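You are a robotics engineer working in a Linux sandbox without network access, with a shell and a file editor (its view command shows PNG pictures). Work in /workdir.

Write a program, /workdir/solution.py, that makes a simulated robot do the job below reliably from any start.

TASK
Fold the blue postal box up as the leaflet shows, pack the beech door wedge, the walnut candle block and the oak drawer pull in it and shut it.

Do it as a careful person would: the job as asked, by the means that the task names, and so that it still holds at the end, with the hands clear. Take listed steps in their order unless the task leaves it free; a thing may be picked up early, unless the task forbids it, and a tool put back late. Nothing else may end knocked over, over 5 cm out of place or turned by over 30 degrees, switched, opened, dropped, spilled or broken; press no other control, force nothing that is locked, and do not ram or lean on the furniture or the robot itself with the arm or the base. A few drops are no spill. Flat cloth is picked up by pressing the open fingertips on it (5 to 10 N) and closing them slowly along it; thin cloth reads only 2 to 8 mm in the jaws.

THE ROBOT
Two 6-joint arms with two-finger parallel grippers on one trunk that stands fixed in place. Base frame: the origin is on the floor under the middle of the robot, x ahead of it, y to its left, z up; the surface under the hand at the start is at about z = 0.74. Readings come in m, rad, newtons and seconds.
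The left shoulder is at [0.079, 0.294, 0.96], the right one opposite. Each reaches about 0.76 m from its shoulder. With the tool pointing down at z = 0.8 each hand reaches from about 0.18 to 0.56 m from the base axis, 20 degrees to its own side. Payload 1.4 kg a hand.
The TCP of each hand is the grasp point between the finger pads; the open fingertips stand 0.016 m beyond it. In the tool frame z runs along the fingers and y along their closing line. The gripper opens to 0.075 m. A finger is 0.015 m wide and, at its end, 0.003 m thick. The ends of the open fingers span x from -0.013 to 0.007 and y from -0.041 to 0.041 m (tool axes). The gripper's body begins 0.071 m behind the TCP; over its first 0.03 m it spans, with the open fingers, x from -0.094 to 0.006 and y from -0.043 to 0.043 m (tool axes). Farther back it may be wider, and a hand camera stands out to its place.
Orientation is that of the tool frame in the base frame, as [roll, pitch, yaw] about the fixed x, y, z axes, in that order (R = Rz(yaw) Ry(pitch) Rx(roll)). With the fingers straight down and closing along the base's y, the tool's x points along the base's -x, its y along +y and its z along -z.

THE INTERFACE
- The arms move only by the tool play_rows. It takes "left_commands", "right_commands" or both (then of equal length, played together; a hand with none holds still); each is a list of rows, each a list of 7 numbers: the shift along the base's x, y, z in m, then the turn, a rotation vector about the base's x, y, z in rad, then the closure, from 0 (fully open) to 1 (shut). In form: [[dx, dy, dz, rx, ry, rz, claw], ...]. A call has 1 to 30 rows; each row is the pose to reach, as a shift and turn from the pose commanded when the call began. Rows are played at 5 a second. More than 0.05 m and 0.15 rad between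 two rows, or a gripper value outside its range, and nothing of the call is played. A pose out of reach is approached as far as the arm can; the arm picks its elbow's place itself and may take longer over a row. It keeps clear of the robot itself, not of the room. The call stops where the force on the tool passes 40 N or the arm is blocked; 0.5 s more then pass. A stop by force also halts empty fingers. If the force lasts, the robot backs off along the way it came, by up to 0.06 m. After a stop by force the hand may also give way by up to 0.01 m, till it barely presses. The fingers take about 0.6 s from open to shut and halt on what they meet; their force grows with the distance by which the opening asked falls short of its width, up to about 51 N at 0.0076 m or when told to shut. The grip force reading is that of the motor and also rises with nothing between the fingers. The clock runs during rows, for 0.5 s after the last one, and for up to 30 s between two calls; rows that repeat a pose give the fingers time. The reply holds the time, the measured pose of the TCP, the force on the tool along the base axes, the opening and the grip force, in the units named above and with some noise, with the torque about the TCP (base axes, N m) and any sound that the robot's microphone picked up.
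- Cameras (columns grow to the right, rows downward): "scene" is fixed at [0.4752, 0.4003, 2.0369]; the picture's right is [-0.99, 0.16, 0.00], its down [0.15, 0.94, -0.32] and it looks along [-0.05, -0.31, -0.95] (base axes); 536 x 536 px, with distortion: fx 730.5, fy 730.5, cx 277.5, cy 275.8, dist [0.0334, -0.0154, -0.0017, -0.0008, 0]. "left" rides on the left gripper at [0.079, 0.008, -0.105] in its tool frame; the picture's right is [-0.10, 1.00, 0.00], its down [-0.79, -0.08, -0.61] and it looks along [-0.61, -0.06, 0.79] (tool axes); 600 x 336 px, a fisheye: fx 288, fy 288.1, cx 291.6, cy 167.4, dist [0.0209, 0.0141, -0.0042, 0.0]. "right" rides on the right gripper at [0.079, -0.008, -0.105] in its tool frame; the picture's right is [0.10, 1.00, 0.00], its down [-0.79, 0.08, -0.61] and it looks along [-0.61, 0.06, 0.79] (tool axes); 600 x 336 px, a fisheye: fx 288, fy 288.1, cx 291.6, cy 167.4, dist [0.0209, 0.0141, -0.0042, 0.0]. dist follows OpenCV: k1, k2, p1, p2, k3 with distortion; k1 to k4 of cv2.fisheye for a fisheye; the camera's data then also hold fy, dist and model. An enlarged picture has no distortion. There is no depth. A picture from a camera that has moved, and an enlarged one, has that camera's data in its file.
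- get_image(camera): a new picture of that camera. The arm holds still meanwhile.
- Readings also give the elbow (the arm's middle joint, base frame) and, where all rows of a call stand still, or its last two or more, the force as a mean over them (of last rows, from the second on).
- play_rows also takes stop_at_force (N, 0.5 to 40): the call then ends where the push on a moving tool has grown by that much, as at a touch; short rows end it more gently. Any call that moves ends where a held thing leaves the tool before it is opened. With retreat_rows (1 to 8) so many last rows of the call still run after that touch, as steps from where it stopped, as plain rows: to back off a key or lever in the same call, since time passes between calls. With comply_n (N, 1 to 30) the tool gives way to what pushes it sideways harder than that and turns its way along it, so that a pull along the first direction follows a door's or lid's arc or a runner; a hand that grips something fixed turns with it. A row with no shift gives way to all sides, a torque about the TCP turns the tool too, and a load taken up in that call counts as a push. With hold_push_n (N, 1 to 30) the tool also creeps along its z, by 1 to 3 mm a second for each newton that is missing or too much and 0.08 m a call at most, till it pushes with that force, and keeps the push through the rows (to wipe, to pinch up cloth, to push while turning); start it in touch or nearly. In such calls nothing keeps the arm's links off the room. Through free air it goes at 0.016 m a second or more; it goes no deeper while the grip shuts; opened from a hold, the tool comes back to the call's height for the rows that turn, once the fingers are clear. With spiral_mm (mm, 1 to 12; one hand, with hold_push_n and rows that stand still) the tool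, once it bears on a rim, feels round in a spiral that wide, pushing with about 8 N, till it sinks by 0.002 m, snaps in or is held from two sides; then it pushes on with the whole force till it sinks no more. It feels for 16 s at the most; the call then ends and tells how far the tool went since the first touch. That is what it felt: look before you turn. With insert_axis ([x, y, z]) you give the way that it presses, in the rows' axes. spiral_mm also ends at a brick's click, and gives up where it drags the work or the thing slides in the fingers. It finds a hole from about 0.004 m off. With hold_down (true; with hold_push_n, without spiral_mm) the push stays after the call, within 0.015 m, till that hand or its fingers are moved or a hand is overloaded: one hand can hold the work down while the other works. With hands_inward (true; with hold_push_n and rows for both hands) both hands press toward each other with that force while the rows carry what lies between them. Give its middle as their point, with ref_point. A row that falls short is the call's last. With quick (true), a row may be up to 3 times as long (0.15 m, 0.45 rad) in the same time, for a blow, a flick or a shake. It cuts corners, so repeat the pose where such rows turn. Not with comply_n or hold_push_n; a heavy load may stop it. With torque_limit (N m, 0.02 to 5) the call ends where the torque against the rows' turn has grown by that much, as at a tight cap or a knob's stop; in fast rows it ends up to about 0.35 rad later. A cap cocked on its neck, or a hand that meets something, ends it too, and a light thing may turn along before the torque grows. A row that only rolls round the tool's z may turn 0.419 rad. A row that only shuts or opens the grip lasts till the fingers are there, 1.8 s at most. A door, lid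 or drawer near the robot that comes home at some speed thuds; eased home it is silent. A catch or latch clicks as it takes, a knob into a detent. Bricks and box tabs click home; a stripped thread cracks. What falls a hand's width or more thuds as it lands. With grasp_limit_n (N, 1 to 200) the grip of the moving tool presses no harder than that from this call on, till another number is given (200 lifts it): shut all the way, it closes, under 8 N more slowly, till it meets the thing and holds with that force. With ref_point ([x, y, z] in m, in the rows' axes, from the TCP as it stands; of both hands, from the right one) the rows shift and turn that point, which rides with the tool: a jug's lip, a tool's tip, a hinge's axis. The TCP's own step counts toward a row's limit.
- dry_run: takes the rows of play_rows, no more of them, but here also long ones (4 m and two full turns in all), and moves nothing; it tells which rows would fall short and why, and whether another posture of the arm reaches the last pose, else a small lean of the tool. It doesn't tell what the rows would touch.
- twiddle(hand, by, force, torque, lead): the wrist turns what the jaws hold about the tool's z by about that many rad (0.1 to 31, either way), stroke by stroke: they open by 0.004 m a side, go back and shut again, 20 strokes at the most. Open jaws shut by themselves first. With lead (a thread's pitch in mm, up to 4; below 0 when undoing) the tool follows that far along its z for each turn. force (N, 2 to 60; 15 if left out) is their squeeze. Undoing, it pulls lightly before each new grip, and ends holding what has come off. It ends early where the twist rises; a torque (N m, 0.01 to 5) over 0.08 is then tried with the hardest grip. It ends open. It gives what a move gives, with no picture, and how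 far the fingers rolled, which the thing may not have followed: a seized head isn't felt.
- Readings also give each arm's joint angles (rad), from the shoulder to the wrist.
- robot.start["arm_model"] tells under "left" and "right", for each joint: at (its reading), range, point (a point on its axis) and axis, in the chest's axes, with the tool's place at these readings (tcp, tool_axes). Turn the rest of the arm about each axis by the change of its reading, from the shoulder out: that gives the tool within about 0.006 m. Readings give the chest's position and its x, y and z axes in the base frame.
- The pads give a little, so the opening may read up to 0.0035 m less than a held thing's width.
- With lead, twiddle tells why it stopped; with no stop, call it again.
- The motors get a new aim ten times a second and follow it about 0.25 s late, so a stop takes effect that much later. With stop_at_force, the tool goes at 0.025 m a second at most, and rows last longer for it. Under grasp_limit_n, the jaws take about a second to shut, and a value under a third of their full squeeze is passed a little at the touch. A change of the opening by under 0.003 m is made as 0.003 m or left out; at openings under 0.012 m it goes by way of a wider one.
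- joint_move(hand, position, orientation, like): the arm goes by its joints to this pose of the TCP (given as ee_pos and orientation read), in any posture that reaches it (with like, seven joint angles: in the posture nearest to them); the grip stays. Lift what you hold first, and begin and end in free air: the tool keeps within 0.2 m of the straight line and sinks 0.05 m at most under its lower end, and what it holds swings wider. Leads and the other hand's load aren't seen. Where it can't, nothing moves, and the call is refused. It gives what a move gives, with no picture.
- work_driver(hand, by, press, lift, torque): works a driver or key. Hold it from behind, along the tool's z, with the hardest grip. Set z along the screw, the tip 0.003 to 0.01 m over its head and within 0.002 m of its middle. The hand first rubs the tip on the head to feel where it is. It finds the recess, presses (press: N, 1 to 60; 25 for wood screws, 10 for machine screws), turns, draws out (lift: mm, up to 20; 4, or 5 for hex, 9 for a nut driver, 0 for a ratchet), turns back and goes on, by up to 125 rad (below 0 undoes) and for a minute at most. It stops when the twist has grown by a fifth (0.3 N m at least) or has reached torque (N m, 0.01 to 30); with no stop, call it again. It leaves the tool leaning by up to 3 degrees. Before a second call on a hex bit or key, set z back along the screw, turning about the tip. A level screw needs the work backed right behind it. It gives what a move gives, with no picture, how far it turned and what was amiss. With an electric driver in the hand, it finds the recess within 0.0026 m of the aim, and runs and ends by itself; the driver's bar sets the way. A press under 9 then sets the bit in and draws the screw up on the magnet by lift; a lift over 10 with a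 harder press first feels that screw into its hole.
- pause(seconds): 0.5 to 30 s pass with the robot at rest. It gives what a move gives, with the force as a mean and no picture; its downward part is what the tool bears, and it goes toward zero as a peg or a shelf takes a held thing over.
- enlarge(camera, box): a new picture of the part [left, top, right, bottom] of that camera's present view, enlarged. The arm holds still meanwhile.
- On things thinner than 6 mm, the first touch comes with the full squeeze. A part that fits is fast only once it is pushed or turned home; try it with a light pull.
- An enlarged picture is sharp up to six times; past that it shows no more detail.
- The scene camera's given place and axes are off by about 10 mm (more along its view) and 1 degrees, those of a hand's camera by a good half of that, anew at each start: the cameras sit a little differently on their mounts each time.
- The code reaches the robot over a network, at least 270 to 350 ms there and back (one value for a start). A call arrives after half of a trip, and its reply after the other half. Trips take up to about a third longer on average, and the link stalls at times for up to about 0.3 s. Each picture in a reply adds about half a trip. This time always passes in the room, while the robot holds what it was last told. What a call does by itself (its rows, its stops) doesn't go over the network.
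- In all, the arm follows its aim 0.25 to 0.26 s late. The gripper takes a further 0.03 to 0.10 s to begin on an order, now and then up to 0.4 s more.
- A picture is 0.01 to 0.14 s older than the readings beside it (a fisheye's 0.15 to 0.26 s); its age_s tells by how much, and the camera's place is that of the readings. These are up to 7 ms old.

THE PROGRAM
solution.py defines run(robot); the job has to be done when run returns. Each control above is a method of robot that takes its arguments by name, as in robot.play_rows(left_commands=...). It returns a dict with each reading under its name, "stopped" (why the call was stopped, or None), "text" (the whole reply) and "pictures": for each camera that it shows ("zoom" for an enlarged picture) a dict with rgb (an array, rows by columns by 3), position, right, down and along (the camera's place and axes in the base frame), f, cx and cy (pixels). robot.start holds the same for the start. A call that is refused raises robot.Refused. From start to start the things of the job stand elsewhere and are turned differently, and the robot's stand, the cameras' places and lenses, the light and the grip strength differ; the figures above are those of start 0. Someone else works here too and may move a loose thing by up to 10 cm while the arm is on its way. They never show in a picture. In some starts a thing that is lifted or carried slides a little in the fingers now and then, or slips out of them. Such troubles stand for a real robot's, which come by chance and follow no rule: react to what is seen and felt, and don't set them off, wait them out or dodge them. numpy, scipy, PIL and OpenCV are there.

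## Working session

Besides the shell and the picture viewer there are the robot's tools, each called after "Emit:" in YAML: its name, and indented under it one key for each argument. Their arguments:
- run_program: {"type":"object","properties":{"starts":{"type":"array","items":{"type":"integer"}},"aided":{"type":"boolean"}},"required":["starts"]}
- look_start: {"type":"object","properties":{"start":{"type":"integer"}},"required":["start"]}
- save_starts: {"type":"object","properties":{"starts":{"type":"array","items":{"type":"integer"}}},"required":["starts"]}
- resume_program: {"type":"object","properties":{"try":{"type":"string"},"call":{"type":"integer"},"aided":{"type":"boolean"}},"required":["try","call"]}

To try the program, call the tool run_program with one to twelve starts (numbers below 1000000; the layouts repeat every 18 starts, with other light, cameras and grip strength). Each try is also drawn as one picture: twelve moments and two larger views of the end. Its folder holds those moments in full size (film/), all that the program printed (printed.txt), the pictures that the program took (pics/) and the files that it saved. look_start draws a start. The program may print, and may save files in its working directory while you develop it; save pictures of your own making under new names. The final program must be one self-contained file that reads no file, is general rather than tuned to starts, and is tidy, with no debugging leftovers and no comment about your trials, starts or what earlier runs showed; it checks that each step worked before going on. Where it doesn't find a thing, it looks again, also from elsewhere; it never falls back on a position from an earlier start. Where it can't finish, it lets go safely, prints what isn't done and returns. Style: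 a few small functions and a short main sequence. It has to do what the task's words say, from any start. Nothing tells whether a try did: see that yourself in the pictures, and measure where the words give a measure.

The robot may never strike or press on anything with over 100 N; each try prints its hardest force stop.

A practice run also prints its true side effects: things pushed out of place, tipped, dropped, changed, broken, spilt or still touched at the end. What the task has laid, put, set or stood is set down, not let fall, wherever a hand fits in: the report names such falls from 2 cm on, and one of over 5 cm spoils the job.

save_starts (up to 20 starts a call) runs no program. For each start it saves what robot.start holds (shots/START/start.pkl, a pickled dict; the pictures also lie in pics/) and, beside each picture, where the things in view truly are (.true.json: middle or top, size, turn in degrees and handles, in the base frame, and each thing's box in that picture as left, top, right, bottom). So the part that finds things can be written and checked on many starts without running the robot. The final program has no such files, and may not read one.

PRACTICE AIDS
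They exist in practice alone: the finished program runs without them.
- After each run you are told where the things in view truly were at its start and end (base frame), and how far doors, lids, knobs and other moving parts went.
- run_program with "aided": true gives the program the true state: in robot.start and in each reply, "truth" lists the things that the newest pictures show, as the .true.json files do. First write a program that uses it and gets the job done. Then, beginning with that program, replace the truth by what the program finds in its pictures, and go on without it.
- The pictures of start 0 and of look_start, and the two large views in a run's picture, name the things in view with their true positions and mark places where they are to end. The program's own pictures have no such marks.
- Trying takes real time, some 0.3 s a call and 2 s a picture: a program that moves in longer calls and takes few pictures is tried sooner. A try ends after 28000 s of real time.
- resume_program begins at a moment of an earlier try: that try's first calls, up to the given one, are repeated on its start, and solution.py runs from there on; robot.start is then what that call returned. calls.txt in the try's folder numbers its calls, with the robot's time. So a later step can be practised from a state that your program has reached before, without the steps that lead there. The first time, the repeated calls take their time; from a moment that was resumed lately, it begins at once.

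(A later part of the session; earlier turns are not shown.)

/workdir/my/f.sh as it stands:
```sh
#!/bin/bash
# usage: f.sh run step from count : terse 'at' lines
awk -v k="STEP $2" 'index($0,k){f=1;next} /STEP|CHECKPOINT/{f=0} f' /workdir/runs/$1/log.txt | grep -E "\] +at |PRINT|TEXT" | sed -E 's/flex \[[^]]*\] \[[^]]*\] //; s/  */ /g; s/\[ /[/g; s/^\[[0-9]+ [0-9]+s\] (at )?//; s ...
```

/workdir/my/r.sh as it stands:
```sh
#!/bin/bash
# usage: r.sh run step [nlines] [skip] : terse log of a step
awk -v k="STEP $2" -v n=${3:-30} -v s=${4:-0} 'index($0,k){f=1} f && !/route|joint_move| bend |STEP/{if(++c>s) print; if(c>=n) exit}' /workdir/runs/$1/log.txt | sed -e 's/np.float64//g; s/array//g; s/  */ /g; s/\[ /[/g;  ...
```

```bash
cd /workdir; cat src/m_lid.py src/dev.py; cat my/m2.py
```

```text
# ---------------------------------------------------------------- the back wall and the lid

SHUT = {"back": rad(88), "lid": rad(93), "flap": rad(86), "wing+": rad(92), "wing-": rad(92)}


def lid_height(box):
    """How far the lid's end stands over the table."""
    return box.crease("flap")[2, 3]


class Closer:
    """The hand that takes the lid over, leaning back; places are those of its front finger, from the back wall's crease."""

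    def __init__(self, yaw, pitch, along):
        self.R, self.along, self.cost = leaning(yaw, 0, rad(31)) @ about(1, pitch), along, abs(pitch) / 150 + abs(along) / 30

    def stroke(self, box, points, widths=0, pushes=(0, 0, 0)):
        return stroke(box.crease("back"), self.R, np.array(points) + self.along * Y + corner_drop(self.R) * Z, widths, pushes, 0.07, -X)

    def lifting(self, box, angles, width, back=0, pull=0):
        """The jaws stand astride the flap and take the lid's end up."""
        angles, back = np.broadcast_arrays(np.atleast_1d(angles), back)
        R = about(1, -0.6 * angles) @ self.R
        points = arc(0.204, angles, self.along) - R[:, :, 2] * (0.018 + back[:, None])
        return stroke(box.crease("back"), R, points, width, arc(pull, angles + 0.6), 0.08)

    def entering(self, box):
        """Comes down over the flap's edge, and goes on along the flap."""
        R = about(1, -0.6 * box.angles["back"]) @ self.R
        edge = apply(inv(box.crease("back")) @ box.crease("flap"), arc(depth("flap"), box.angles["flap"], self.along))
        return chain(stroke(box.crease("back"), R, edge - np.outer([0.028, 0], R[:, 2]), 0.036), self.lifting(box, box.angles["back"], 0.036))

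    def freeing(self, box):
        return self.lifting(box, rad(32), 0.036, [0, 0, 0, 0.045])

    def raising(self, box):
        """From under the lid's end to the back wall, which it pushes upright."""
        low = np.clip(1e3 * lid_height(box) - 16, 30, 70)
        points = np.array([[235, 0, low + 5], [200, 0, low], [175, 0, low + 15], [150, 0, 110], [95, 0, 150], [45, 0, 150],
                           [20, 0, 100], [3, 0, 45], [3, 0, 45]]) / 1e3
        return self.stroke(box, points, 0, np.outer([0, 0, 1, 1, 1, 1.5, 2.5, 4, 4], -X))

    def leaving(self, box):
        return self.stroke(box, np.array([[30, 0, 70], [80, 0, 120], [150, 0, 140], [175, 0, 165]]) / 1e3)

    def pushing(self, box, angles, offset=0):
        """Behind the lid, with the back wall and the lid together bent so far."""
        angles = np.atleast_1d(angles)
        r = np.interp(angles, rad([45, 75, 100, 135, 145, 180]), [0.158, 0.138, 0.135, 0.074, 0.061, 0.058])
        points = arc(0.051, np.minimum(angles, np.pi / 2)) + arc(r, angles) + arc(0.004, angles - np.pi / 2)
        return self.stroke(box, points - np.outer(np.interp(angles, rad([45, 75]), [0.018, 0]), Z) + offset,
                           np.interp(angles, rad([100, 135]), [0, 0.073]), arc(np.interp(angles, rad([110, 135]), [1.5, 0]), angles + np.pi / 2))

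    def on_lid(self, box, x, z, pushes=(0, 0, 0)):
        """The front finger is on the lid, and the other one behind the back wall."""
        return self.stroke(box, [x, 0, z], 0.073, pushes)


CLOSERS = [Closer(*how) for how in product((np.pi / 2, -np.pi / 2), rad([0, 15, -15, 30, -30]), (0, 0.03, -0.03))]


def back_task(box):
    holds = presses([[u, v, CARD] for v in (0.02, -0.01) for u in (0, 0.025, -0.025)])
    return Task([Work([c.entering(box), c.lifting(box, rad([35, 68]), 0.02), c.freeing(box),
                       c.raising(box), c.leaving(box)], holds, -HOLD * Z, c.cost, c) for c in CLOSERS], family("back"), [{"back": a} for a in rad([30, 60, 90])], 0.003)


def break_back(bench, arm, closer):
    """Takes the lid's end up by the flap, so that it stays off the table."""
    box, start = bench.box, bench.box.angles["back"]
    bench.do(arm, closer.entering(box), hold=HOLD)
    bench.expect("back", rad(24), rad(-2), rad(50))
    bench.hands.grip(arm, 0)
    bench.do(arm, closer.lifting(box, np.linspace(start, rad(68), 8)[1:], 0, pull=2), hold=HOLD)
    bench.hands.wait(3)
    bench.do(arm, closer.lifting(box, rad([60, 50, 40, 32]), 0), hold=HOLD)
    bench.do(arm, closer.freeing(box), hold=HOLD)
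    bench.look(arm)


def raise_back(bench):
    """Pushes the back wall upright, and lets it come back to where it rests."""
    if bench.box.angles["back"] < rad(15) and bench.box.angles["flap"] < rad(30):
        nip_up(bench, bench.plan(nip_task(bench.box, "flap")))
    plan = bench.plan(back_task(bench.box))
    arm, closer = plan.arm, plan.work.how
    bench.begin(plan)
    if bench.box.angles["back"] < rad(15):
        break_back(bench, arm, closer)
    if lid_height(bench.box) > 0.05:
        bench.do(arm, closer.raising(bench.box), hold=HOLD)
        bench.expect("back", rad(40), rad(10), rad(60))
        bench.hands.wait(2)
        bench.do(arm, closer.leaving(bench.box), hold=HOLD)
    bench.end(plan)
    if bench.box.angles["back"] < rad(28):
        raise Failed("the back wall doesn't stay up")


class Tucker:
    """The hand that leans out over the front wall; places are those of its upper finger, from that wall's crease."""

    def __init__(self, R, along):
        self.leant, self.steep, self.along = R, about(1, rad(22) - np.arctan2(-R[0, 2], -R[2, 2])) @ R, along

    def stroke(self, box, x, z, width=0, push=0, aside=0, steep=True):
        R = self.steep if steep else self.leant
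        return stroke(box.crease("front"), R, np.array([x, self.along + aside, z]) + corner_drop(R) * Z, width, -push * X, 0.08, -X)

    def holding(self, box):
        """The jaws' ends stand astride the wall's top corner."""
        return self.stroke(box, -0.006, 0.0535, 0.01, steep=False)

    def leaving(self, box):
        return chain(*(self.stroke(box, x, z, 0.02, steep=False) for x, z in ((-0.003, 0.064), (0.03, 0.07))), self.stroke(box, 0.045, 0.07))

    def retreating(self, box):
        return chain(self.stroke(box, 0.005, 0.075), self.stroke(box, 0.05, 0.1))


def shut_task(box):
    tuckers = [Tucker(leaning(yaw, 0, lean) @ about(1, pitch), along) for along, lean, pitch, yaw
               in product((0, 0.025, -0.025), rad([42, 35]), rad([0, 15, -15, 30, -30]), rad([90, -90]))]
    holds = np.array([tucker.holding(box).poses[0] for tucker in tuckers])
    later = np.array([chain(tucker.leaving(box), tucker.retreating(box)).poses for tucker in tuckers])
    return Task([Work([c.pushing(box, box.angles["back"] + box.angles["lid"], [0.04, 0, 0]), c.pushing(box, rad([75, 100, 120, 135, 156, 180]))],
                      holds, -HOLD * Z, c.cost, c, later) for c in CLOSERS],
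                family("back"), [{"back": a, "lid": b} for a, b in rad([[60, 0], [90, 0], [90, 22], [90, 45]])], 0.003)


def lower_lid(bench, arm, closer):
    """Takes the lid over till the flap hangs just before the front wall; gives how much higher the hand has to aim."""
    box, offset = bench.box, np.zeros(3)
    for angles in np.array_split(np.linspace(box.angles["back"] + box.angles["lid"], rad(135), 10), 4):
        bench.do(arm, closer.pushing(box, angles), hold=HOLD)
    for point in np.array([[-47, 0, 96], [-48, 0, 86], [-52, 0, 83]]) / 1e3:
        bench.do(arm, closer.on_lid(box, *(point + offset)[::2]), hold=HOLD)
        offset += 0.7 * (point - bench.place(arm, "back", -1)) * [1, 0, 1]
    return offset[2]


def tuck_flap(bench, arm, closer, tucker, offset):
    """One hand pushes the flap in behind the front wall, then the other one presses the lid down; tells whether it gave way."""
    box, other = bench.box, bench.hands.other(arm)
    for x, push in ((0.024, 0), (0.008, 2), (-0.005, 3), (-0.013, 3.5), (-0.015, 4)):
        bench.do_both({other: tucker.stroke(box, x, 0.068, 0, push), arm: closer.on_lid(box, -0.061, 0.079 + offset, -X)})
        offset += 0.6 * (0.079 - bench.place(arm, "back", -1)[2])
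    for z, press, aside in ((0.073, 1, 0.006), (0.066, 4, -0.006), (0.063, 7, 0.006), (0.063, 10, 0)):
        bench.do_both({other: tucker.stroke(box, -0.015, 0.064, 0, 4, aside), arm: closer.on_lid(box, -0.061, z + offset, -X - press * Z)})
    down = bench.place(arm, "back", -1)[2] < 0.069
    if not down:
        bench.do(arm, closer.on_lid(box, -0.061, 0.085))
    bench.do(other, tucker.retreating(box))
    return down


def shut_lid(bench):
    plan = bench.plan(shut_task(bench.box))
    bench.begin(plan, 0.01)
    arm, closer, other = plan.arm, plan.work.how, bench.hands.other(plan.arm)
    hold = inv(bench.box.crease("front")) @ plan.hold
    tucker, sprung_open = Tucker(hold[:3, :3], hold[1, 3]), [{"back": a, "lid": b} for a in rad(np.arange(40, 68, 2)) for b in rad(np.arange(30, 64, 2.5))]
    bench.guesses = sprung_open
    offset = lower_lid(bench, arm, closer)
    bench.hands.grip(other, 0.02)
    bench.do(other, tucker.leaving(bench.box))
    for _ in range(3):
        if tuck_flap(bench, arm, closer, tucker, offset):
            bench.do(arm, closer.on_lid(bench.box, -0.059, 0.054, -14 * Z))
            bench.box, bench.guesses = bench.box.folded(SHUT), [SHUT, SHUT | {"flap": rad(26)}]
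            bench.look(other)
            if bench.box.angles["flap"] > rad(60):
                break
            bench.do(arm, closer.on_lid(bench.box, -0.061, 0.082))
        bench.do(other, tucker.stroke(bench.box, 0.05, 0.07))
    bench.hands.wait(4)
    bench.do(arm, chain(closer.on_lid(bench.box, -0.055, 0.065), closer.on_lid(bench.box, -0.02, 0.13)))
    bench.guesses = [SHUT] + sprung_open
    bench.look(other)
    if bench.box.angles["back"] + bench.box.angles["lid"] < rad(172):
        raise Failed("the lid doesn't stay shut")


# ---------------------------------------------------------------- DEV
import pickle, time, os, traceback
np.set_printoptions(precision=3, suppress=True, linewidth=220)
_DEV = dict(calls=0, t=0.0, truth={}, last=None, G=None, seen=set(), help=False, dump=True, notes=True, t0=time.time())
def log(*a):
    line = f"[{_DEV['calls']} {_DEV['t']:.0f}s] " + " ".join(f"{x:.3f}" if isinstance(x, float) else str(x) for x in a)
    with open("log.txt", "a") as f: f.write(line + "\n")
_NAMES = {'right side':'side+','left side':'side-','right front ear':'front ear+','left front ear':'front ear-','right back ear':'back ear+','left back ear':'back ear-',
 'front wall':'front','wall top':'rim','inner wall':'inner','back wall':'back','lid':'lid','lid flap':'flap','right lid wing':'wing+','left lid wing':'wing-'}
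class Spy:
    def __init__(s, robot):
        s.r = robot; s.start = robot.start; s.Refused = robot.Refused; s.note(robot.start)
    def note(s, r):
        _DEV['t'] = r.get('t', _DEV['t']); _DEV['last'] = {k: v for k, v in r.items() if k != 'pictures'}
        _DEV['seen'] = set()
        for t in r.get('truth') or []:
            n = t['name'].replace('blue postal box ', ''); n = _NAMES.get(n, n); _DEV['truth'][n] = t; _DEV['seen'].add(n)
    def __getattr__(s, n):
        def f(**k):
            if _DEV['t'] - _DEV.get('step_t', 0) > 520: raise RuntimeError('dev cap')
            try: r = getattr(s.r, n)(**k)
            except s.Refused as e: _DEV['calls'] += 1; log('REFUSED', n, e); raise
            _DEV['calls'] += 1; s.note(r)
            ex = [l for l in r['text'].split('\n') if not l.startswith(('left', 'right', 't:', 'taken', 'chest', 'stops so')) or 'short' in l]
            if any(ex) and n not in ('enlarge', 'get_image'): log('TEXT', ex)
            if n == 'joint_move': log('joint_move', k['hand'])
            return r
        return f
def tr(*names):
    T = _DEV['truth']; b = T.get('blue postal box')
    if not b: return ''
    now = {n: round(T[n]['now'], 1 if n in ('rim', 'inner') and T['inner']['now'] > 95 else None) for n in PANELS if n in T and 'inner' in T or n in T and n != 'rim'}; now['box'] = (*np.round(np.array(b['centre'][:2])*1e3).astype(int).tolist(), b['yaw'], b['tilt'])
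    old = _DEV.get('told', {}) if not names else {}; _DEV['told'] = now
    return " ".join(f"{n.replace(' ear','E')}={v}{'' if n in _DEV['seen'] or n == 'box' else '?'}" for n, v in now.items() if v != old.get(n, 0))
def true_box():
    T = _DEV['truth']; b = T['blue postal box']
    ang = {n: rad(T[n]['now']) for n in PANELS if n in T}
    x0 = np.r_[b['centre'][:2], rad(b['yaw'])]
    m = Box(np.eye(4), ang); P = [np.zeros(2)]; Q = [b['centre'][:2]]
    for n in PANELS:
        if n in T and n in _DEV['seen'] and 'pivot' in T[n] and n[:4] != 'wing' and 'ear' not in n and abs(m.crease(n)[2,3]) < .003:
            P.append(m.crease(n)[:2, 3]); Q.append(T[n]['pivot'][:2])
    P = np.c_[np.array(P), np.zeros(len(P))]
    x = least_squares(lambda x: np.r_[(apply(flat_pose(*x), P)[:, :2] - Q).ravel(), (x[2]-x0[2])*.05], x0).x
    return Box(flat_pose(*x), ang)
def true_items():
    G = np.eye(4) if _DEV['G'] is None else _DEV['G']
    return {n.split()[0]: G @ flat_pose(*t['centre'][:2], rad(t['yaw'])) for n, t in _DEV['truth'].items() if n.split()[0] in SIZES}
def keep(name, B):
    r = B.hands.robot; B.hands.robot = None
    pickle.dump((_DEV, B, {c: r.start['pictures'][c] for c in r.start['pictures']}), open(f"ck_{name}.pkl", "wb")); B.hands.robot = r
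    log("CHECKPOINT", name, "call", _DEV['calls'], 'real %.0f' % (time.time() - _DEV['t0']), tr(1))
class _U(pickle.Unpickler):
    def find_class(s, m, n):
        return globals()[n] if n in globals() and isinstance(globals()[n], type) and not m.startswith(('numpy', 'scipy')) else super().find_class(m, n)
def load(path, robot):
    d, B, pics = _U(open(path, "rb")).load(); _DEV.update({k: v for k, v in d.items() if k not in ('help', 'dump', 'notes', 't0')})
    for a in B.hands.arms: a.error = np.vstack([a.error, np.zeros((6 - len(a.error), 6))])
    B.bends = getattr(B, 'bends', Counter())
    B.locked = getattr(B, 'locked', ROLLED if B.box.angles['inner'] > 1.4 else {})
    B.hands.robot = Spy(robot); B.hands.robot.start = dict(robot.start, pictures=pics)
    return B
def publish():
    import sys, types
    m = types.ModuleType(Arm.__module__); m.__dict__.update(globals()); sys.modules[Arm.__module__] = m
def describe(plan):
    if plan.arm is None: return ''
    d=lambda T: "p%s cam %.0f lean %.0f to %.0f" % (np.round(T[:3,3]*1e3), np.degrees(azimuth(T[:3,0])), np.degrees(np.arccos(-T[2,2])), np.degrees(azimuth(-T[:3,2])))
    return plan.arm.side + ' ' + d(plan.work.strokes[0].poses[0]) + ('' if plan.hold is None else ' HOLD ' + d(plan.hold))
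def _note(B, arm, s):
    p = apply(inv(B.box.T), arm.tip()[:3, 3])
    F = inv(B.box.T) @ arm.tip(arm.q - .12 * (arm.aim - arm.q), arm.way)
    if _DEV['notes']: log('  at', np.round(p*1e3).astype(int), 'off', np.round((p - s.poses[-1][:3, 3])*1e3).astype(int), 'flex', np.round((F[:3, 3] - s.poses[-1][:3, 3])*1e3).astype(int),
        np.round(np.degrees(turn_of(F[:3, :3] @ s.poses[-1][:3, :3].T))).astype(int), 'F', np.round(arm.force @ B.box.T[:3, :3]).astype(int), 'w%.0f' % (arm.width*1e3), tr())
_do, _both, _look, _track, _fit_item, _slide, _calibrate = Bench.do, Bench.do_both, Bench.look, track, fit_item, slide, calibrate
def do_(B, arm, s, **k):
    r = _do(B, arm, s, **k); _note(B, arm, s); return r
def both_(B, strokes):
    _both(B, strokes)
    for arm, s in strokes.items(): _note(B, arm, s)
def raw(v): return (v.picture, v.T, v.doubt)
def truth_now():
    if 'blue postal box' not in _DEV['truth'] or _DEV['G'] is None: return None
    b = true_box(); return Box(_DEV['G'] @ b.T, b.angles)
def track(views, box, guesses, locked):
    t = time.process_time(); r = _track(views, box, guesses, locked)
    _DEV['tracked'] = ([raw(v) for v in views], box, guesses, r, time.process_time() - t); return r
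def look_(B, arm=None):
    _DEV['seen_any'] = set(); prior = B.box
    try: moved = _look(B, arm)
    finally:
        T = truth_now(); views, box, guesses, (got, share), secs = _DEV.pop('tracked')
        if _DEV['dump']: pickle.dump((views, box, guesses, T, _DEV['seen'], got, share), open('look_%04d.pkl' % _DEV['calls'], 'wb'))
    if T is None:
        log('look share %.2f moved %.0f' % (share, moved*1e3), ' '.join('%s=%.0f' % (n.replace(' ear','E'), np.degrees(a)) for n, a in B.box.angles.items() if abs(a - _DEV.get('shown', {}).get(n, 0)) > rad(2))); _DEV['shown'] = dict(B.box.angles)
        return moved
    e = place_of(inv(T.T) @ B.box.T); bad = {n: np.degrees(B.box.angles[n] - T.angles[n]) for n in NAMES[1:] if n in _DEV['seen']}
    far = np.abs(e * [1, 1, .1]).max() > .005 or any(abs(v) > (20 if n in ('rim', 'inner') else 8) for n, v in bad.items())
    log('LOOK' if far else 'look', 'share %.2f %.1fs moved %.0f err %.1f %.1f %.1f' % (share, secs, moved*1e3, e[0]*1e3, e[1]*1e3, np.degrees(e[2])),
        ' '.join('%s%+.0f' % (n.replace(' ear','E')+':', v) for n, v in bad.items() if abs(v) > (8 if n in ('rim', 'inner') else 2.5)), '|', tr())
    if far and _DEV['help']:
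        B.box = Box(T.T, B.box.angles | {n: T.angles[n] for n in bad})
        moved = np.abs(apply(inv(prior.T) @ T.T, prior.corners()) - prior.corners()).max()
    return moved
def fit_item(views, name, middle, span, taken=(), trust=0):
    r = _fit_item(views, name, middle, span, taken, trust); T = true_items().get(name)
    if _DEV['G'] is not None and (len(views) > 1 or views[0].picture['f'] > 1000):
        if _DEV['dump']: pickle.dump(([raw(v) for v in views], name, middle, span, taken, T, r), open('item_%04d.pkl' % _DEV['calls'], 'wb'))
        if T is not None: log('   item err', name, np.round(place_of(inv(T) @ r[0]) * [1e3, 1e3, 57.3]), [(t['centre'][2], t.get('tilt')) for n, t in _DEV['truth'].items() if n.startswith(name)])
    return r
_fit_arms = fit_arms
def fit_arms(tours, blank):
    if _DEV['dump']: pickle.dump((tours, blank), open('tours_%04d.pkl' % _DEV['calls'], 'wb'))
    return _fit_arms(tours, blank)
def slide(B, goal):
    log('SLIDE from', place_of(B.box.T) * [1, 1, 57.3], 'to', place_of(goal) * [1, 1, 57.3]); _DEV['slides'] = _DEV.get('slides', 0) + 1
    _slide(B, goal); log('slid', place_of(inv(goal) @ B.box.T) * [1e3, 1e3, 57.3])
Bench.do, Bench.do_both, Bench.look = do_, both_, look_
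_print = print
def print(*a): log('PRINT', *a)
def steps(B, first, last=99):
    for k, (what, step) in list(enumerate(STEPS))[first:last + 1]:
        log('STEP', k, what); _DEV['step_t'] = _DEV['t']
        if not attempt(B, step): log('FAILED', what); return False
        if k == 0 and 'blue postal box' in _DEV['truth']:
            _DEV['G'] = B.box.T @ inv(true_box().T); log('G', place_of(inv(true_box().T) @ B.box.T) * [1e3, 1e3, 57.3], {n: np.round(place_of(inv(true_items().get(n, T)) @ T) * [1e3, 1e3, 57.3]) for n, T in B.items.items()})
        keep(str(k), B)
    if last > 10: B.let_go(); B.hands.picture('scene'); log('DONE', tr(1))
    return True
def auto(robot, more=99, last=99):
    import glob, re
    if robot.start['t'] < 1: return steps(Bench(Spy(robot)), 0, min(more - 1, last))
    for f in sorted(glob.glob('/workdir/runs/*/log.txt'))[::-1]:
        for t, k in re.findall(r' (\d+)s\] CHECKPOINT (\d+)', open(f).read()):
            if abs(int(t) - robot.start['t']) < 3:
                path = f.replace('log.txt', 'ck_%s.pkl' % k); B = _U(open(path, 'rb')).load()[1]
                if all(np.abs(np.array(robot.start[a.side + '_joint angles'])[JOINTS] - a.q).max() < .01 for a in B.hands.arms):
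                    B = load(path, robot); log('RESUMED', path); return steps(B, int(k) + 1, min(int(k) + more, last))
    log('no checkpoint')
def run(robot):
    publish()
    try: main(robot)
    except Exception: log(traceback.format_exc()); _print(traceback.format_exc()[-400:])
def why(arm, T, width, push, things, panels):
    q, margin = arm.solve(T); aim = q + arm.strain(q, push)
    balls, aimed = arm_balls(arm, q, width), arm_balls(arm, aim, width)
    lim = np.minimum(q - arm.range[:, 0], arm.range[:, 1] - q)
    parts = dict(joint=(np.minimum.reduce([margin, arm.margin(aim), 2.25 - q[..., 2]]) - .03) / 10, card=np.minimum(gaps(balls, panels), over_table(balls))[..., TIPS:].min(-1) + .004,
        things=gaps(balls, things).min(-1) - .008, chest=gaps(aimed, [CHEST]).min(-1) - .008, give=(0.135 - np.linalg.norm(aimed[0][..., 0, :] - balls[0][..., 0, :], axis=-1)) / 2)
    k = min(parts, key=lambda k: parts[k].min()); i = parts[k].argmin()
    return '%s %.0f@%d%s' % (k, parts[k].min() * 1e3, i, ' j%d' % (lim[i].argmin() + 1 if lim[i].min() < .2 else 0) if k == 'joint' else '')
def whys(B, task, T=None, top=6):
    box = Box(B.box.T if T is None else T, B.box.angles); poses, widths, pushes = joined(task.works); out = []
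    for arm in B.hands.arms:
        for k, w in enumerate(task.works):
            out.append((why(arm, box.T @ poses[k], widths[k], wrench(pushes[k], box.T[:3, :3]), B.things(), box.blocks(set(PANELS) - set(task.moving))), arm.side[0], k))
    return sorted(out, key=lambda o: -float(o[0].split()[1].split('@')[0]))[:top]
import sys
mock_mode(); lg=log
for i in map(int,sys.argv[2:]):
    log=lambda *a:None
    B=mock_bench(i); p=place_of(B.box.T)*[100,100,57.3]
    print(i,'(%.0f,%.0f,%.0f)'%tuple(p),rehearse(B),flush=True)
```

```bash
cd /workdir; sed -n '/^class Roller/,$p' /tmp/src_ctx11_start/k_fold.py; sed -n '/^def track/,/^def /p' src/e_see.py; grep -n "def mock_mode" -A75 my/*.py | cut -d- -f3- | cut -c1-220 | head -120
```

```text
class Roller:
    """The inner finger raises the front wall and rolls its top over the ears, while the outer one backs the wall."""

    def __init__(self, R, anew):
        self.R, self.lean = R, rad(26) * anew       # anew: the top is bent over from an earlier try

    def stroke(self, box, points, widths, pushes=(0, 0, 0), speed=0.06, side=0 * X, lean=0.0):
        return stroke(box.crease("front"), about(1, lean) @ self.R, np.array(points) + corner_drop(self.R) * Z, widths, pushes, speed, side)

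    def on_top(self, bends, front=np.pi / 2):
        """Where the inner finger is with the inner wall turned so far from the front wall."""
        sink = np.interp(bends, rad([115, 145]), [0.014, 0.012])
        return behind_edge(front, bends, sink) + np.outer(np.interp(bends, rad([60, 120]), [0.003, 0]), X)

    def raising(self, box):
        """Comes down behind the wall and pushes it upright; over a bent top, the inner finger has to be lifted after that."""
        angles = np.linspace(box.angles["front"], np.pi / 2, 4)
        if self.lean:
            x = arc(0.0508, angles)[:, 0]
            points = np.c_[np.r_[x[0] + [0.016, 0.016], x[1:] + 0.002, 0.002, 0.002], np.zeros(7), [0.11] + [0.036] * 6]
            return self.stroke(box, points, [JAW] * 6 + [0.046], np.outer([0, 0, 2, 3, 4, 4, 4], -X), side=X, lean=self.lean * (np.arange(7) > 4))
        points = self.on_top(bend_of(box) + 0 * angles, angles)
        start = [[0.017, 0, 0.04], [0.017, 0, 0.002]] + np.maximum(arc(0.054, angles[0]) - points[0], 0) * X
        return self.stroke(box, np.vstack([points[0] + start, points]), 0.045, np.vstack([0 * X, 0 * X, arc(1.5, angles + np.pi / 2)]), side=-X)

    def rolling(self, box, bend, front, height, offset=0):
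        """From the given height of the inner finger on; the outer one closes in only once it is below the wall's top."""
        lean = np.clip((height - 0.036) / 0.04, 0, self.lean)
        point = self.on_top(bend, front)
        push = arc(-np.interp(bend, rad([30, 70]), [7, 5]), bend) - np.interp(bend, rad([0, 50]), [3, 0]) * Z
        width = (0.002 + 0.0508 * np.cos(front) - point[0, 0]) / np.cos(lean) if height - 0.04 * lean < 0.043 else 0.05
        return self.stroke(box, point + offset, width, np.minimum(push, [2, 0, 9]), side=-X, lean=lean)

    def pinching(self, box, heights, press=0):
        return self.stroke(box, np.outer(heights, Z) - 0.0035 * X, 0, -press * Z, 0.03)

    def leaving(self, box):
        return self.stroke(box, np.outer([0.01, 0.015, 0.02, 0.09], Z), [0.03, 0.05, 0.07, 0.07], speed=0.08)

    def pressing(self, box, along, force):
        top = np.array([-0.006, along, 0.054])
        return self.stroke(box, top + np.outer([0.012, 0, 0, 0, 0, 0.012], Z), 0.003, np.outer([0, 2, force, force, 0, 0], -Z))


def roll_task(box):
    holds = presses([[u, v, CARD] for v in (0.05, 0.11, 0.18, 0.26) for u in (0, 0.02, -0.02)])
    rollers = [Roller(upright(yaw) @ about(1, pitch), bend_of(box) > rad(60)) for yaw in (np.pi / 2, -np.pi / 2) for pitch in rad([0, 15, -15, 30, -30])]
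    return Task([Work([roller.raising(box), *(roller.rolling(box, bend, np.pi / 2, 0.04) for bend in rad([90, 160])), roller.leaving(box)],
                      holds, np.array([0, -4.2, -HOLD]), abs(roller.R[2, 0]) / 140, roller) for roller in rollers],
                family("front"), [{"front": a, "rim": b, "inner": b} for a, b in rad([[45, 0], [90, 0], [90, 25], [90, 50]])])


def roll_to(bench, arm, roller, front, until, offset):
    """Bends the top in steps, each from where the finger has got to, with the front wall at a given angle; gives the last stroke."""
    bends = rad(np.arange(181))
    for _ in range(12):
        place = bench.place(arm, "front", -1) * [1, 0, 1]
        bend = bends[np.linalg.norm(roller.on_top(bends, front) - place, axis=1).argmin()]
        log("   BEND", round(np.degrees(front)), round(np.degrees(bend)), "place", np.round(place * 1e3)[::2], "offset", np.round(offset * 1e3)[::2])
        if bend > until:
            return True
        aim = min(bend + rad(15 if rad(68) < bend < rad(115) else 25), until + rad(12))
        bench.do(arm, roller.rolling(bench.box, aim, front, place[2], offset), hold=HOLD)
        offset += 0.5 * (roller.on_top(aim, front)[0] - bench.place(arm, "front", -1)) * [1, 0, 1]
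        offset.clip([-0.018, 0, -0.028], [0.025, 0, 0.01], offset)
    return False


def press_ears(bench, arm, roller, offset):
    """Presses the top down on the ears, which rights the side walls; the front wall is drawn off, lest it jam them."""
    place = bench.place(arm, "front", -1) * [1, 0, 1]
    out, farthest = place[0] + 0.004, place[0] + 0.011
    for _ in range(9):
        aim = np.array([out, 0, place[2] - 0.007])
        bench.do(arm, roller.stroke(bench.box, aim + offset, 0.05, [0.5, 0, -5], side=-X), hold=HOLD)
        place = bench.place(arm, "front", -1) * [1, 0, 1]
        log("   PRESS place", np.round(place * 1e3)[::2], "out", round(out * 1e3), "offset", np.round(offset * 1e3)[::2])
        offset += (aim - place) * [0.9, 0, 0.5]
        if place[2] < 0.045:
            break
        if place[2] > aim[2] + 0.004:
            out = np.clip(place[0] + 0.003, out, farthest)


def roll_over(bench, arm, roller):
    """Turns the inner wall down over the ears and pinches it upright."""
    box, offset = bench.box, np.zeros(3)
    bench.do(arm, roller.raising(box), hold=HOLD)
    if not roller.lean and roll_to(bench, arm, roller, np.pi / 2, rad(68), offset):
        press_ears(bench, arm, roller, offset)
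    if roll_to(bench, arm, roller, rad(87), rad(142), offset):
        bench.do(arm, roller.stroke(box, [[-0.012, 0, 0.01]], 0.03), hold=HOLD)
        bench.hands.wait(2)
        bench.hands.grip(arm, 0)
        bench.do(arm, roller.pinching(box, [0.012, 0.018, 0.018], -4), hold=10)
        bench.hands.grip(arm, 0, grasp_limit_n=9)       # held gently, the tabs drop into the mouths of their slots
        bench.do(arm, roller.pinching(box, [0.018, 0.007, 0.007], 5), hold=10)
        bench.hands.wait(2)
        bench.hands.grip(arm, 0.016, grasp_limit_n=200)
    bench.do(arm, roller.leaving(box), hold=10)
    bench.box = box.folded({name: ROLLED[name] for name in ("front", "rim", "inner")})
    bench.guesses = [ROLLED] + [{"front": f, "rim": b, "inner": b} for f in rad(np.arange(36, 76, 3)) for b in rad(np.arange(0, 58, 3))]
    bench.look(arm)


def roll_front(bench):
    """Rolls the front wall's top over the ears, and presses on it till both tabs have clicked home."""
    plan = bench.plan(roll_task(bench.box))
    arm, roller = plan.arm, plan.work.how
    bench.begin(plan)
    if bench.box.angles["front"] < rad(80):
        roll_over(bench, arm, roller)
        bench.hands.clicks *= bench.box.angles["front"] > rad(80)
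    for along, force in ((0, 16), (0.045, 24), (-0.045, 24), (0, 30)):
        if bench.hands.clicks < 2 and bench.box.angles["front"] > rad(80):
            with suppress(Failed):
                bench.do(arm, roller.pressing(bench.box, along, force), hold=10)
    bench.end(plan)
    if bench.hands.clicks < 2 or bench.box.angles["front"] < rad(80):
        raise Failed("the inner wall's tabs don't click home")
    bench.locked = ROLLED
def track(views, box, guesses, locked):
    """The box as the views show it, and the share of its edges that fit; guesses tell at what other angles it may be."""
    unsure = {name for guess in guesses for name in guess}
    moving = {name for crease in unsure for name in family(crease)}
    loose = {name for name in NAMES if abs(box.angles[name]) > 0.08 and name not in locked} | unsure
    spread = np.r_[0.015, 0.015, 0.08, [rad(4 if name in loose else 0.7) for name in NAMES[1:]]]
    now, seen = fit_box(views, box.folded(locked), np.r_[spread[:3], spread[3:] / 3], (24, 14, 8, 5), set(NAMES) - moving)[:2]
    now = now.folded(max(guesses, default={}, key=lambda guess: edge_match(seen, now.folded(guess), moving)
                         - 2 * sum(abs(guess[name] - box.angles[name]) for name in guess)))
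    now, _, _, _, misfit = fit_box(views, now, spread, (8, 5, 3, 2))
    return now.folded({name: max(angle, 0) for name, angle in now.angles.items()}), (np.abs(misfit) < 1.5).sum() / (len(misfit) + 30)


# ---------------------------------------------------------------- measuring the arms

FINGER_ENDS = np.array([[0.0055, -0.039, -0.002], [0.0055, 0.039, -0.002]])


def fingertip_pixels(arm, pictures):
my/mock.py:18:def mock_mode():
    def look(B,arm=None):
        a=B.box.angles; B.guesses=[]
        for n in a:
            if n[:4]=='wing' and a[n]>rad(80): a[n]=rad(98)
            if 'ear' in n and a[n]>rad(70): a[n]=rad(88)
        if a['inner']>1: B.hands.clicks=2; a.update(ROLLED)
        if a['lid']>1: a.update(SHUT)
        return 0
    Bench.look=look; Bench.hand_view=lambda *a:None; Bench.scene_view=lambda *a:None; _DEV['notes']=False
    globals().update(spot_again=lambda *a:None, refit=lambda B,name,*a:True, holds_item=lambda arm:True, keep=lambda *a:None)
def ck(run,name):
    R=MockRobot(); B=load(glob.glob('/workdir/runs/'+(run if isinstance(run,str) else '%03d_*'%run))[0]+'/ck_%s.pkl'%name,R); R.H=B.hands; return B
def mock_bench(i,park=True):
    s=start(i); R=MockRobot(s); B=Bench(R); R.H=B.hands; b,it=truth(i); B.margin=0
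    v=scene_view(i) or View(s['pictures']['scene'],camera_pose(s['pictures']['scene']))
    B.box=Box(flat_pose(*b)); B.leaflet=find_leaflet(v); B.items={n:flat_pose(*p) for n,p in it.items()}
    feet = apply(B.leaflet[0][0] @ inv(LEAFLET_FACE), [[x, y, 0] for x in (-0.21, 0.21) for y in (0, 0.15)])
    known = np.vstack([apply(B.box.T, 0.8 * B.box.corners()), feet, *(apply(T, item_corners(name)) for name, T in B.items.items())])
    B.table = find_table(v, known); B.v=v; B.known=hull(known)
    if park: B.stand_by()
    return B
def rehearse(B,first=1,last=10,verbose=False):
    out=[]; t0=time.time(); old=log
    def lg(*a):
        if verbose: old(*a)
        if a[0]=='STEP': out.append('|')
        if a[0]=='plan' and a[1]!=['floor']: out.append('%.0f'%(a[2]*1e3))
        if a[0]=='SLIDE from': out.append('S(%.0f,%.0f,%.0f)'%tuple(a[3]*[100,100,1]))
        if a[0]=='carry': out.append('%s%.0f'%(a[1][0],a[2]*1e3))
        if a[0]=='draw': out.append('D%.0f'%(a[3]*1e3))
        if a[0]=='route' and a[3]>.003: out.append('r%.0f'%(a[3]*1e3))
        if a[0]=='FAILED': out.append('FAILED')
    globals().update(log=lg, print=lambda *a: out.append('!'+str(a[0])[:20]))
    try: steps(B,first,last)
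    finally: globals().update(log=old, print=_print)
    R=getattr(B.hands.robot,'r',B.hands.robot) if isinstance(B.hands.robot,Spy) else B.hands.robot
    return ' '.join(out)+' t=%.0f calls=%d cpu=%.0f'%(R.t,R.n,time.time()-t0)
```

```bash
cd /workdir; cat my/t.sh; my/r.sh 070_start24 4 70 0 190
```

```text
#!/bin/bash
# usage: t.sh run firsttry lasttry [width]: one line per try of the roll
my/f.sh $1 4 1 200 120 | awk -v a=$2 -v b=$3 'BEGIN{n=1} {if(n>=a && n<=b) print} /PRINT/{n++}' | sed -E 's/ w5[012]//; s/ o\[[^]]*\]//; s/TEXT .*left the tool.*/LEFT/; s/TEXT .*passed its.*/FORCE/; s/TEXT .*heard: /H /; s/rim=/r/; s/ i=/ i/; s/ f=/ f/; s/ fE.=/ e/g; s/ s.=/ s/g; s/ F\[(-?[0-9]+) (-?[0-9]+)\]/ F\2/; s/\[(-?[0-9]+) (-?[0-9]+)\]/\1,\2/; s/\.[0-9]//g; s/ *$//' | tr '\n' '|' | sed 's/PRINT|/\n/g' | cut -c1-${4:-1000}; echo
[228] plan ['front'] 0.017 left p[0. -206. 95.] cam -0 lean 15 to -0
[232] look 0.40 0.2s moved 0 err -1.0 -1.1 -0.2 bE+:+3 | 
[234] at [0 -93 95] off [0 1 1] F [9 -5 0] w45 front=84 rim=24 inner=6
[234] BEND 90 23 place [-11. 92.] offset [0. 0.]
[235] at [2 -73 81] off [2 9 -3] F [5 -5 3] w51 front=92 rim=36 inner=11 side+=82 fE+=106 fE-=100
[235] BEND 90 59 place [-34. 79.] offset [5. 1.]
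[236] at [0 -67 66] off [0 8 -2] F [0 0 8] w51 rim=58 inner=13 fE+=102 side-=82 fE-=104
[236] BEND 90 81 place [-40. 64.] offset [6. 1.]
[237] at [1 -65 63] off [1 8 -1] F [1 -1 8] w40 rim=60 inner=14 side+=83
[237] PRESS place [-17. 60.] offset [7. 1.]
[238] at [1 -64 56] off [1 10 -1] F [0 2 9] w30 front=90 rim=72 side+=86 fE+=101 side-=85
[238] PRESS place [-18. 53.] offset [9. 1.]
[239] at [1 -69 52] off [1 7 0] F [0 1 16] w27 front=81 rim=90 inner=8 side+=88 fE+=91 side-=88 fE-=93
[239] PRESS place [-13. 49.] offset [8. 0.]
[240] at [3 -70 51] off [3 4 0] F [6 -4 14] w27 front=79 rim=93 side+=89 fE+=89 side-=89 fE-=91
[240] PRESS place [-11. 48.] offset [5. 0.]
[241] at [0 -72 71] off [0 0 -2] F [0 -3 -4] w22 front=81 rim=66 inner=4 side+=83 side-=82
[241] PRESS place [-10. 68.] offset [2. 1.]
[242] at [1 -70 72] off [1 -1 -2] F [0 -2 -4] w19 front=80 rim=65
[242] PRESS place [-11. 69.] offset [-0. 2.]
[243] at [0 -67 66] off [0 2 3] F [-1 -2 8] w38 front=86 inner=11 fE+=92 fE-=96
[243] PRESS place [-15. 63.] offset [1. -1.]
[243] BEND 86 85 place [-34. 63.] offset [1. -1.]
[244] at [0 -71 53] off [0 1 -2] F [0 2 6] w50 front=87 rim=87 inner=9 side+=88 fE+=94 side-=89 fE-=99
[244] BEND 86 105 place [-35. 50.] offset [1. 1.]
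[245] at [0 -73 45] off [0 0 1] F [-1 3 8] w50 front=86 rim=94 inner=13 side+=90 fE+=92 side-=92 fE-=97
[245] BEND 86 117 place [-34. 43.] offset [1. -0.]
[246] at [0 -67 44] off [0 3 14] F [2 0 14] w35 inner=16 fE+=91 fE-=96
[246] BEND 86 119 place [-32. 41.] offset [2. -8.]
[247] at [0 -68 40] off [0 5 19] F [2 1 17] w34 rim=91 inner=25 fE+=90 fE-=95 box=(386, 6, 165)
[247] BEND 86 126 place [-31. 38.] offset [4. -14.]
[248] at [2 -72 11] off [2 4 -1] F [-1 3 6] w30 front=89 rim=97 inner=61 side-=90 fE-=90
[248] BEND 86 161 place [-25. 9.] offset [4. -7.]
[249] at [3 -67 11] off [3 3 -4] F [7 -3 3] w30 inner=57
[252] at [2 -77 18] off [2 1 -3] F [0 3 -8] w8 front=90 rim=68.3 inner=111.8 back=2 side+=89 side-=88 box=(386, 6, 165.0, 2)
[254] at [3 -76 11] off [3 2 1] F [-2 2 11] w9 rim=75.1 inner=105.2 back=0 side-=89 box=(386, 6, 165)
[256] LIMIT 6 w9.2 rim=76.6 inner=103.7
[258] LIMIT 4 w9.4 rim=79.8 inner=100.6
[260] TEXT ['heard: click, click']
[260] LIMIT 2.500 w9.4 rim=80.2 inner=100.2
[262] LIMIT 1 w9.4 
[263] TEXT ["left hand out of reach, approached as far as the arm can: row 1 (row 1: the arm can't take that pose from this posture; short by 0.0 m and 0.07 rad)"]
[264] at [0 -79 93] off [0 2 0] F [1 1 -4] w70 rim=79.9 inner=99.2
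[267] LOOK 0.66 2.4s moved 6 err -6.2 2.0 -0.2 front:-3 bE+:+3 | 
[270] look 0.68 0.1s moved 8 err 1.4 -0.9 -0.2 | 
[270] CHECKPOINT 4 call 270 real 1096 front=90 rim=79.9 inner=99.2 side+=89? bE+=86 fE+=90 side-=89? bE-=84 fE-=90 box=(386, 6, 165)
[270] plan ['flap'] 0.015 right p[0. 298. 60.] cam -0 lean 15 to -180
[274] look 0.85 0.1s moved 3 err -1.3 2.2 -0.0 | 
[274] NIP flap 0 12 2 dig 3 toward -0.33 far 0.24 pitch 15
[275] at [-4 295 -2] off [-4 2 -5] F [-2 4 28] w68 box=(385, 4, 165)
[276] at [-3 292 8] off [-3 0 -5] F [3 4 24] w65 flap=27
[277] at [-3 297 29] off [-3 1 0] F [1 -1 -3] w75 flap=7
[279] look 0.82 0.3s moved 2 err 0.2 1.5 -0.2 | 
[279] NIP flap 7 12 2 dig 3 toward -0.32 far 0.24 pitch 15
[280] at [-3 294 -2] off [-3 2 -5] F [2 5 26] w68 flap=8 box=(385, 3, 164)
[281] at [-3 289 13] off [-3 4 -8] F [5 4 23] w51 flap=56 box=(385, 3, 165)
[282] at [-2 296 29] off [-2 0 -1] F [1 -1 -5] w75 flap=26 box=(385, 4, 164)
[284] look 0.82 0.3s moved 1 err -0.3 1.7 -0.0 | 
[284] NIP flap 26 12 2 dig 3 toward -0.33 far 0.24 pitch 15
[285] at [-3 291 -2] off [-3 3 -5] F [2 5 27] w68 box=(384, 3, 164)
[286] at [-3 277 9] off [-3 0 -9] F [5 4 22] w40 flap=95 box=(385, 2, 164)
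[287] at [-1 292 30] off [-1 1 0] F [0 -2 -4] w74 flap=47
[289] look 0.81 0.2s moved 2 err 0.1 1.5 -0.0 | 
[290] plan ['wing-'] 0.007 right p[-94. 205. 60.] cam 90 lean 15 to -90
[293] look 0.76 0.1s moved 0 err -0.0 1.8 -0.0 | 
[293] NIP wing- 0 12 2 dig 3 toward 0.89 far 0.36 pitch 15
[294] at [-90 202 -3] off [-1 -3 -6] F [-6 -1 21] w67 box=(385, 2, 165)
[295] at [-90 202 6] off [-1 -3 -7] F [-4 1 15] w55 wing-=6
[296] at [-96 203 30] off [-2 -1 1] F [1 0 -3] w75 box=(385, 3, 165)
[298] look 0.76 0.3s moved 1 err 0.3 2.4 -0.1 | 
```

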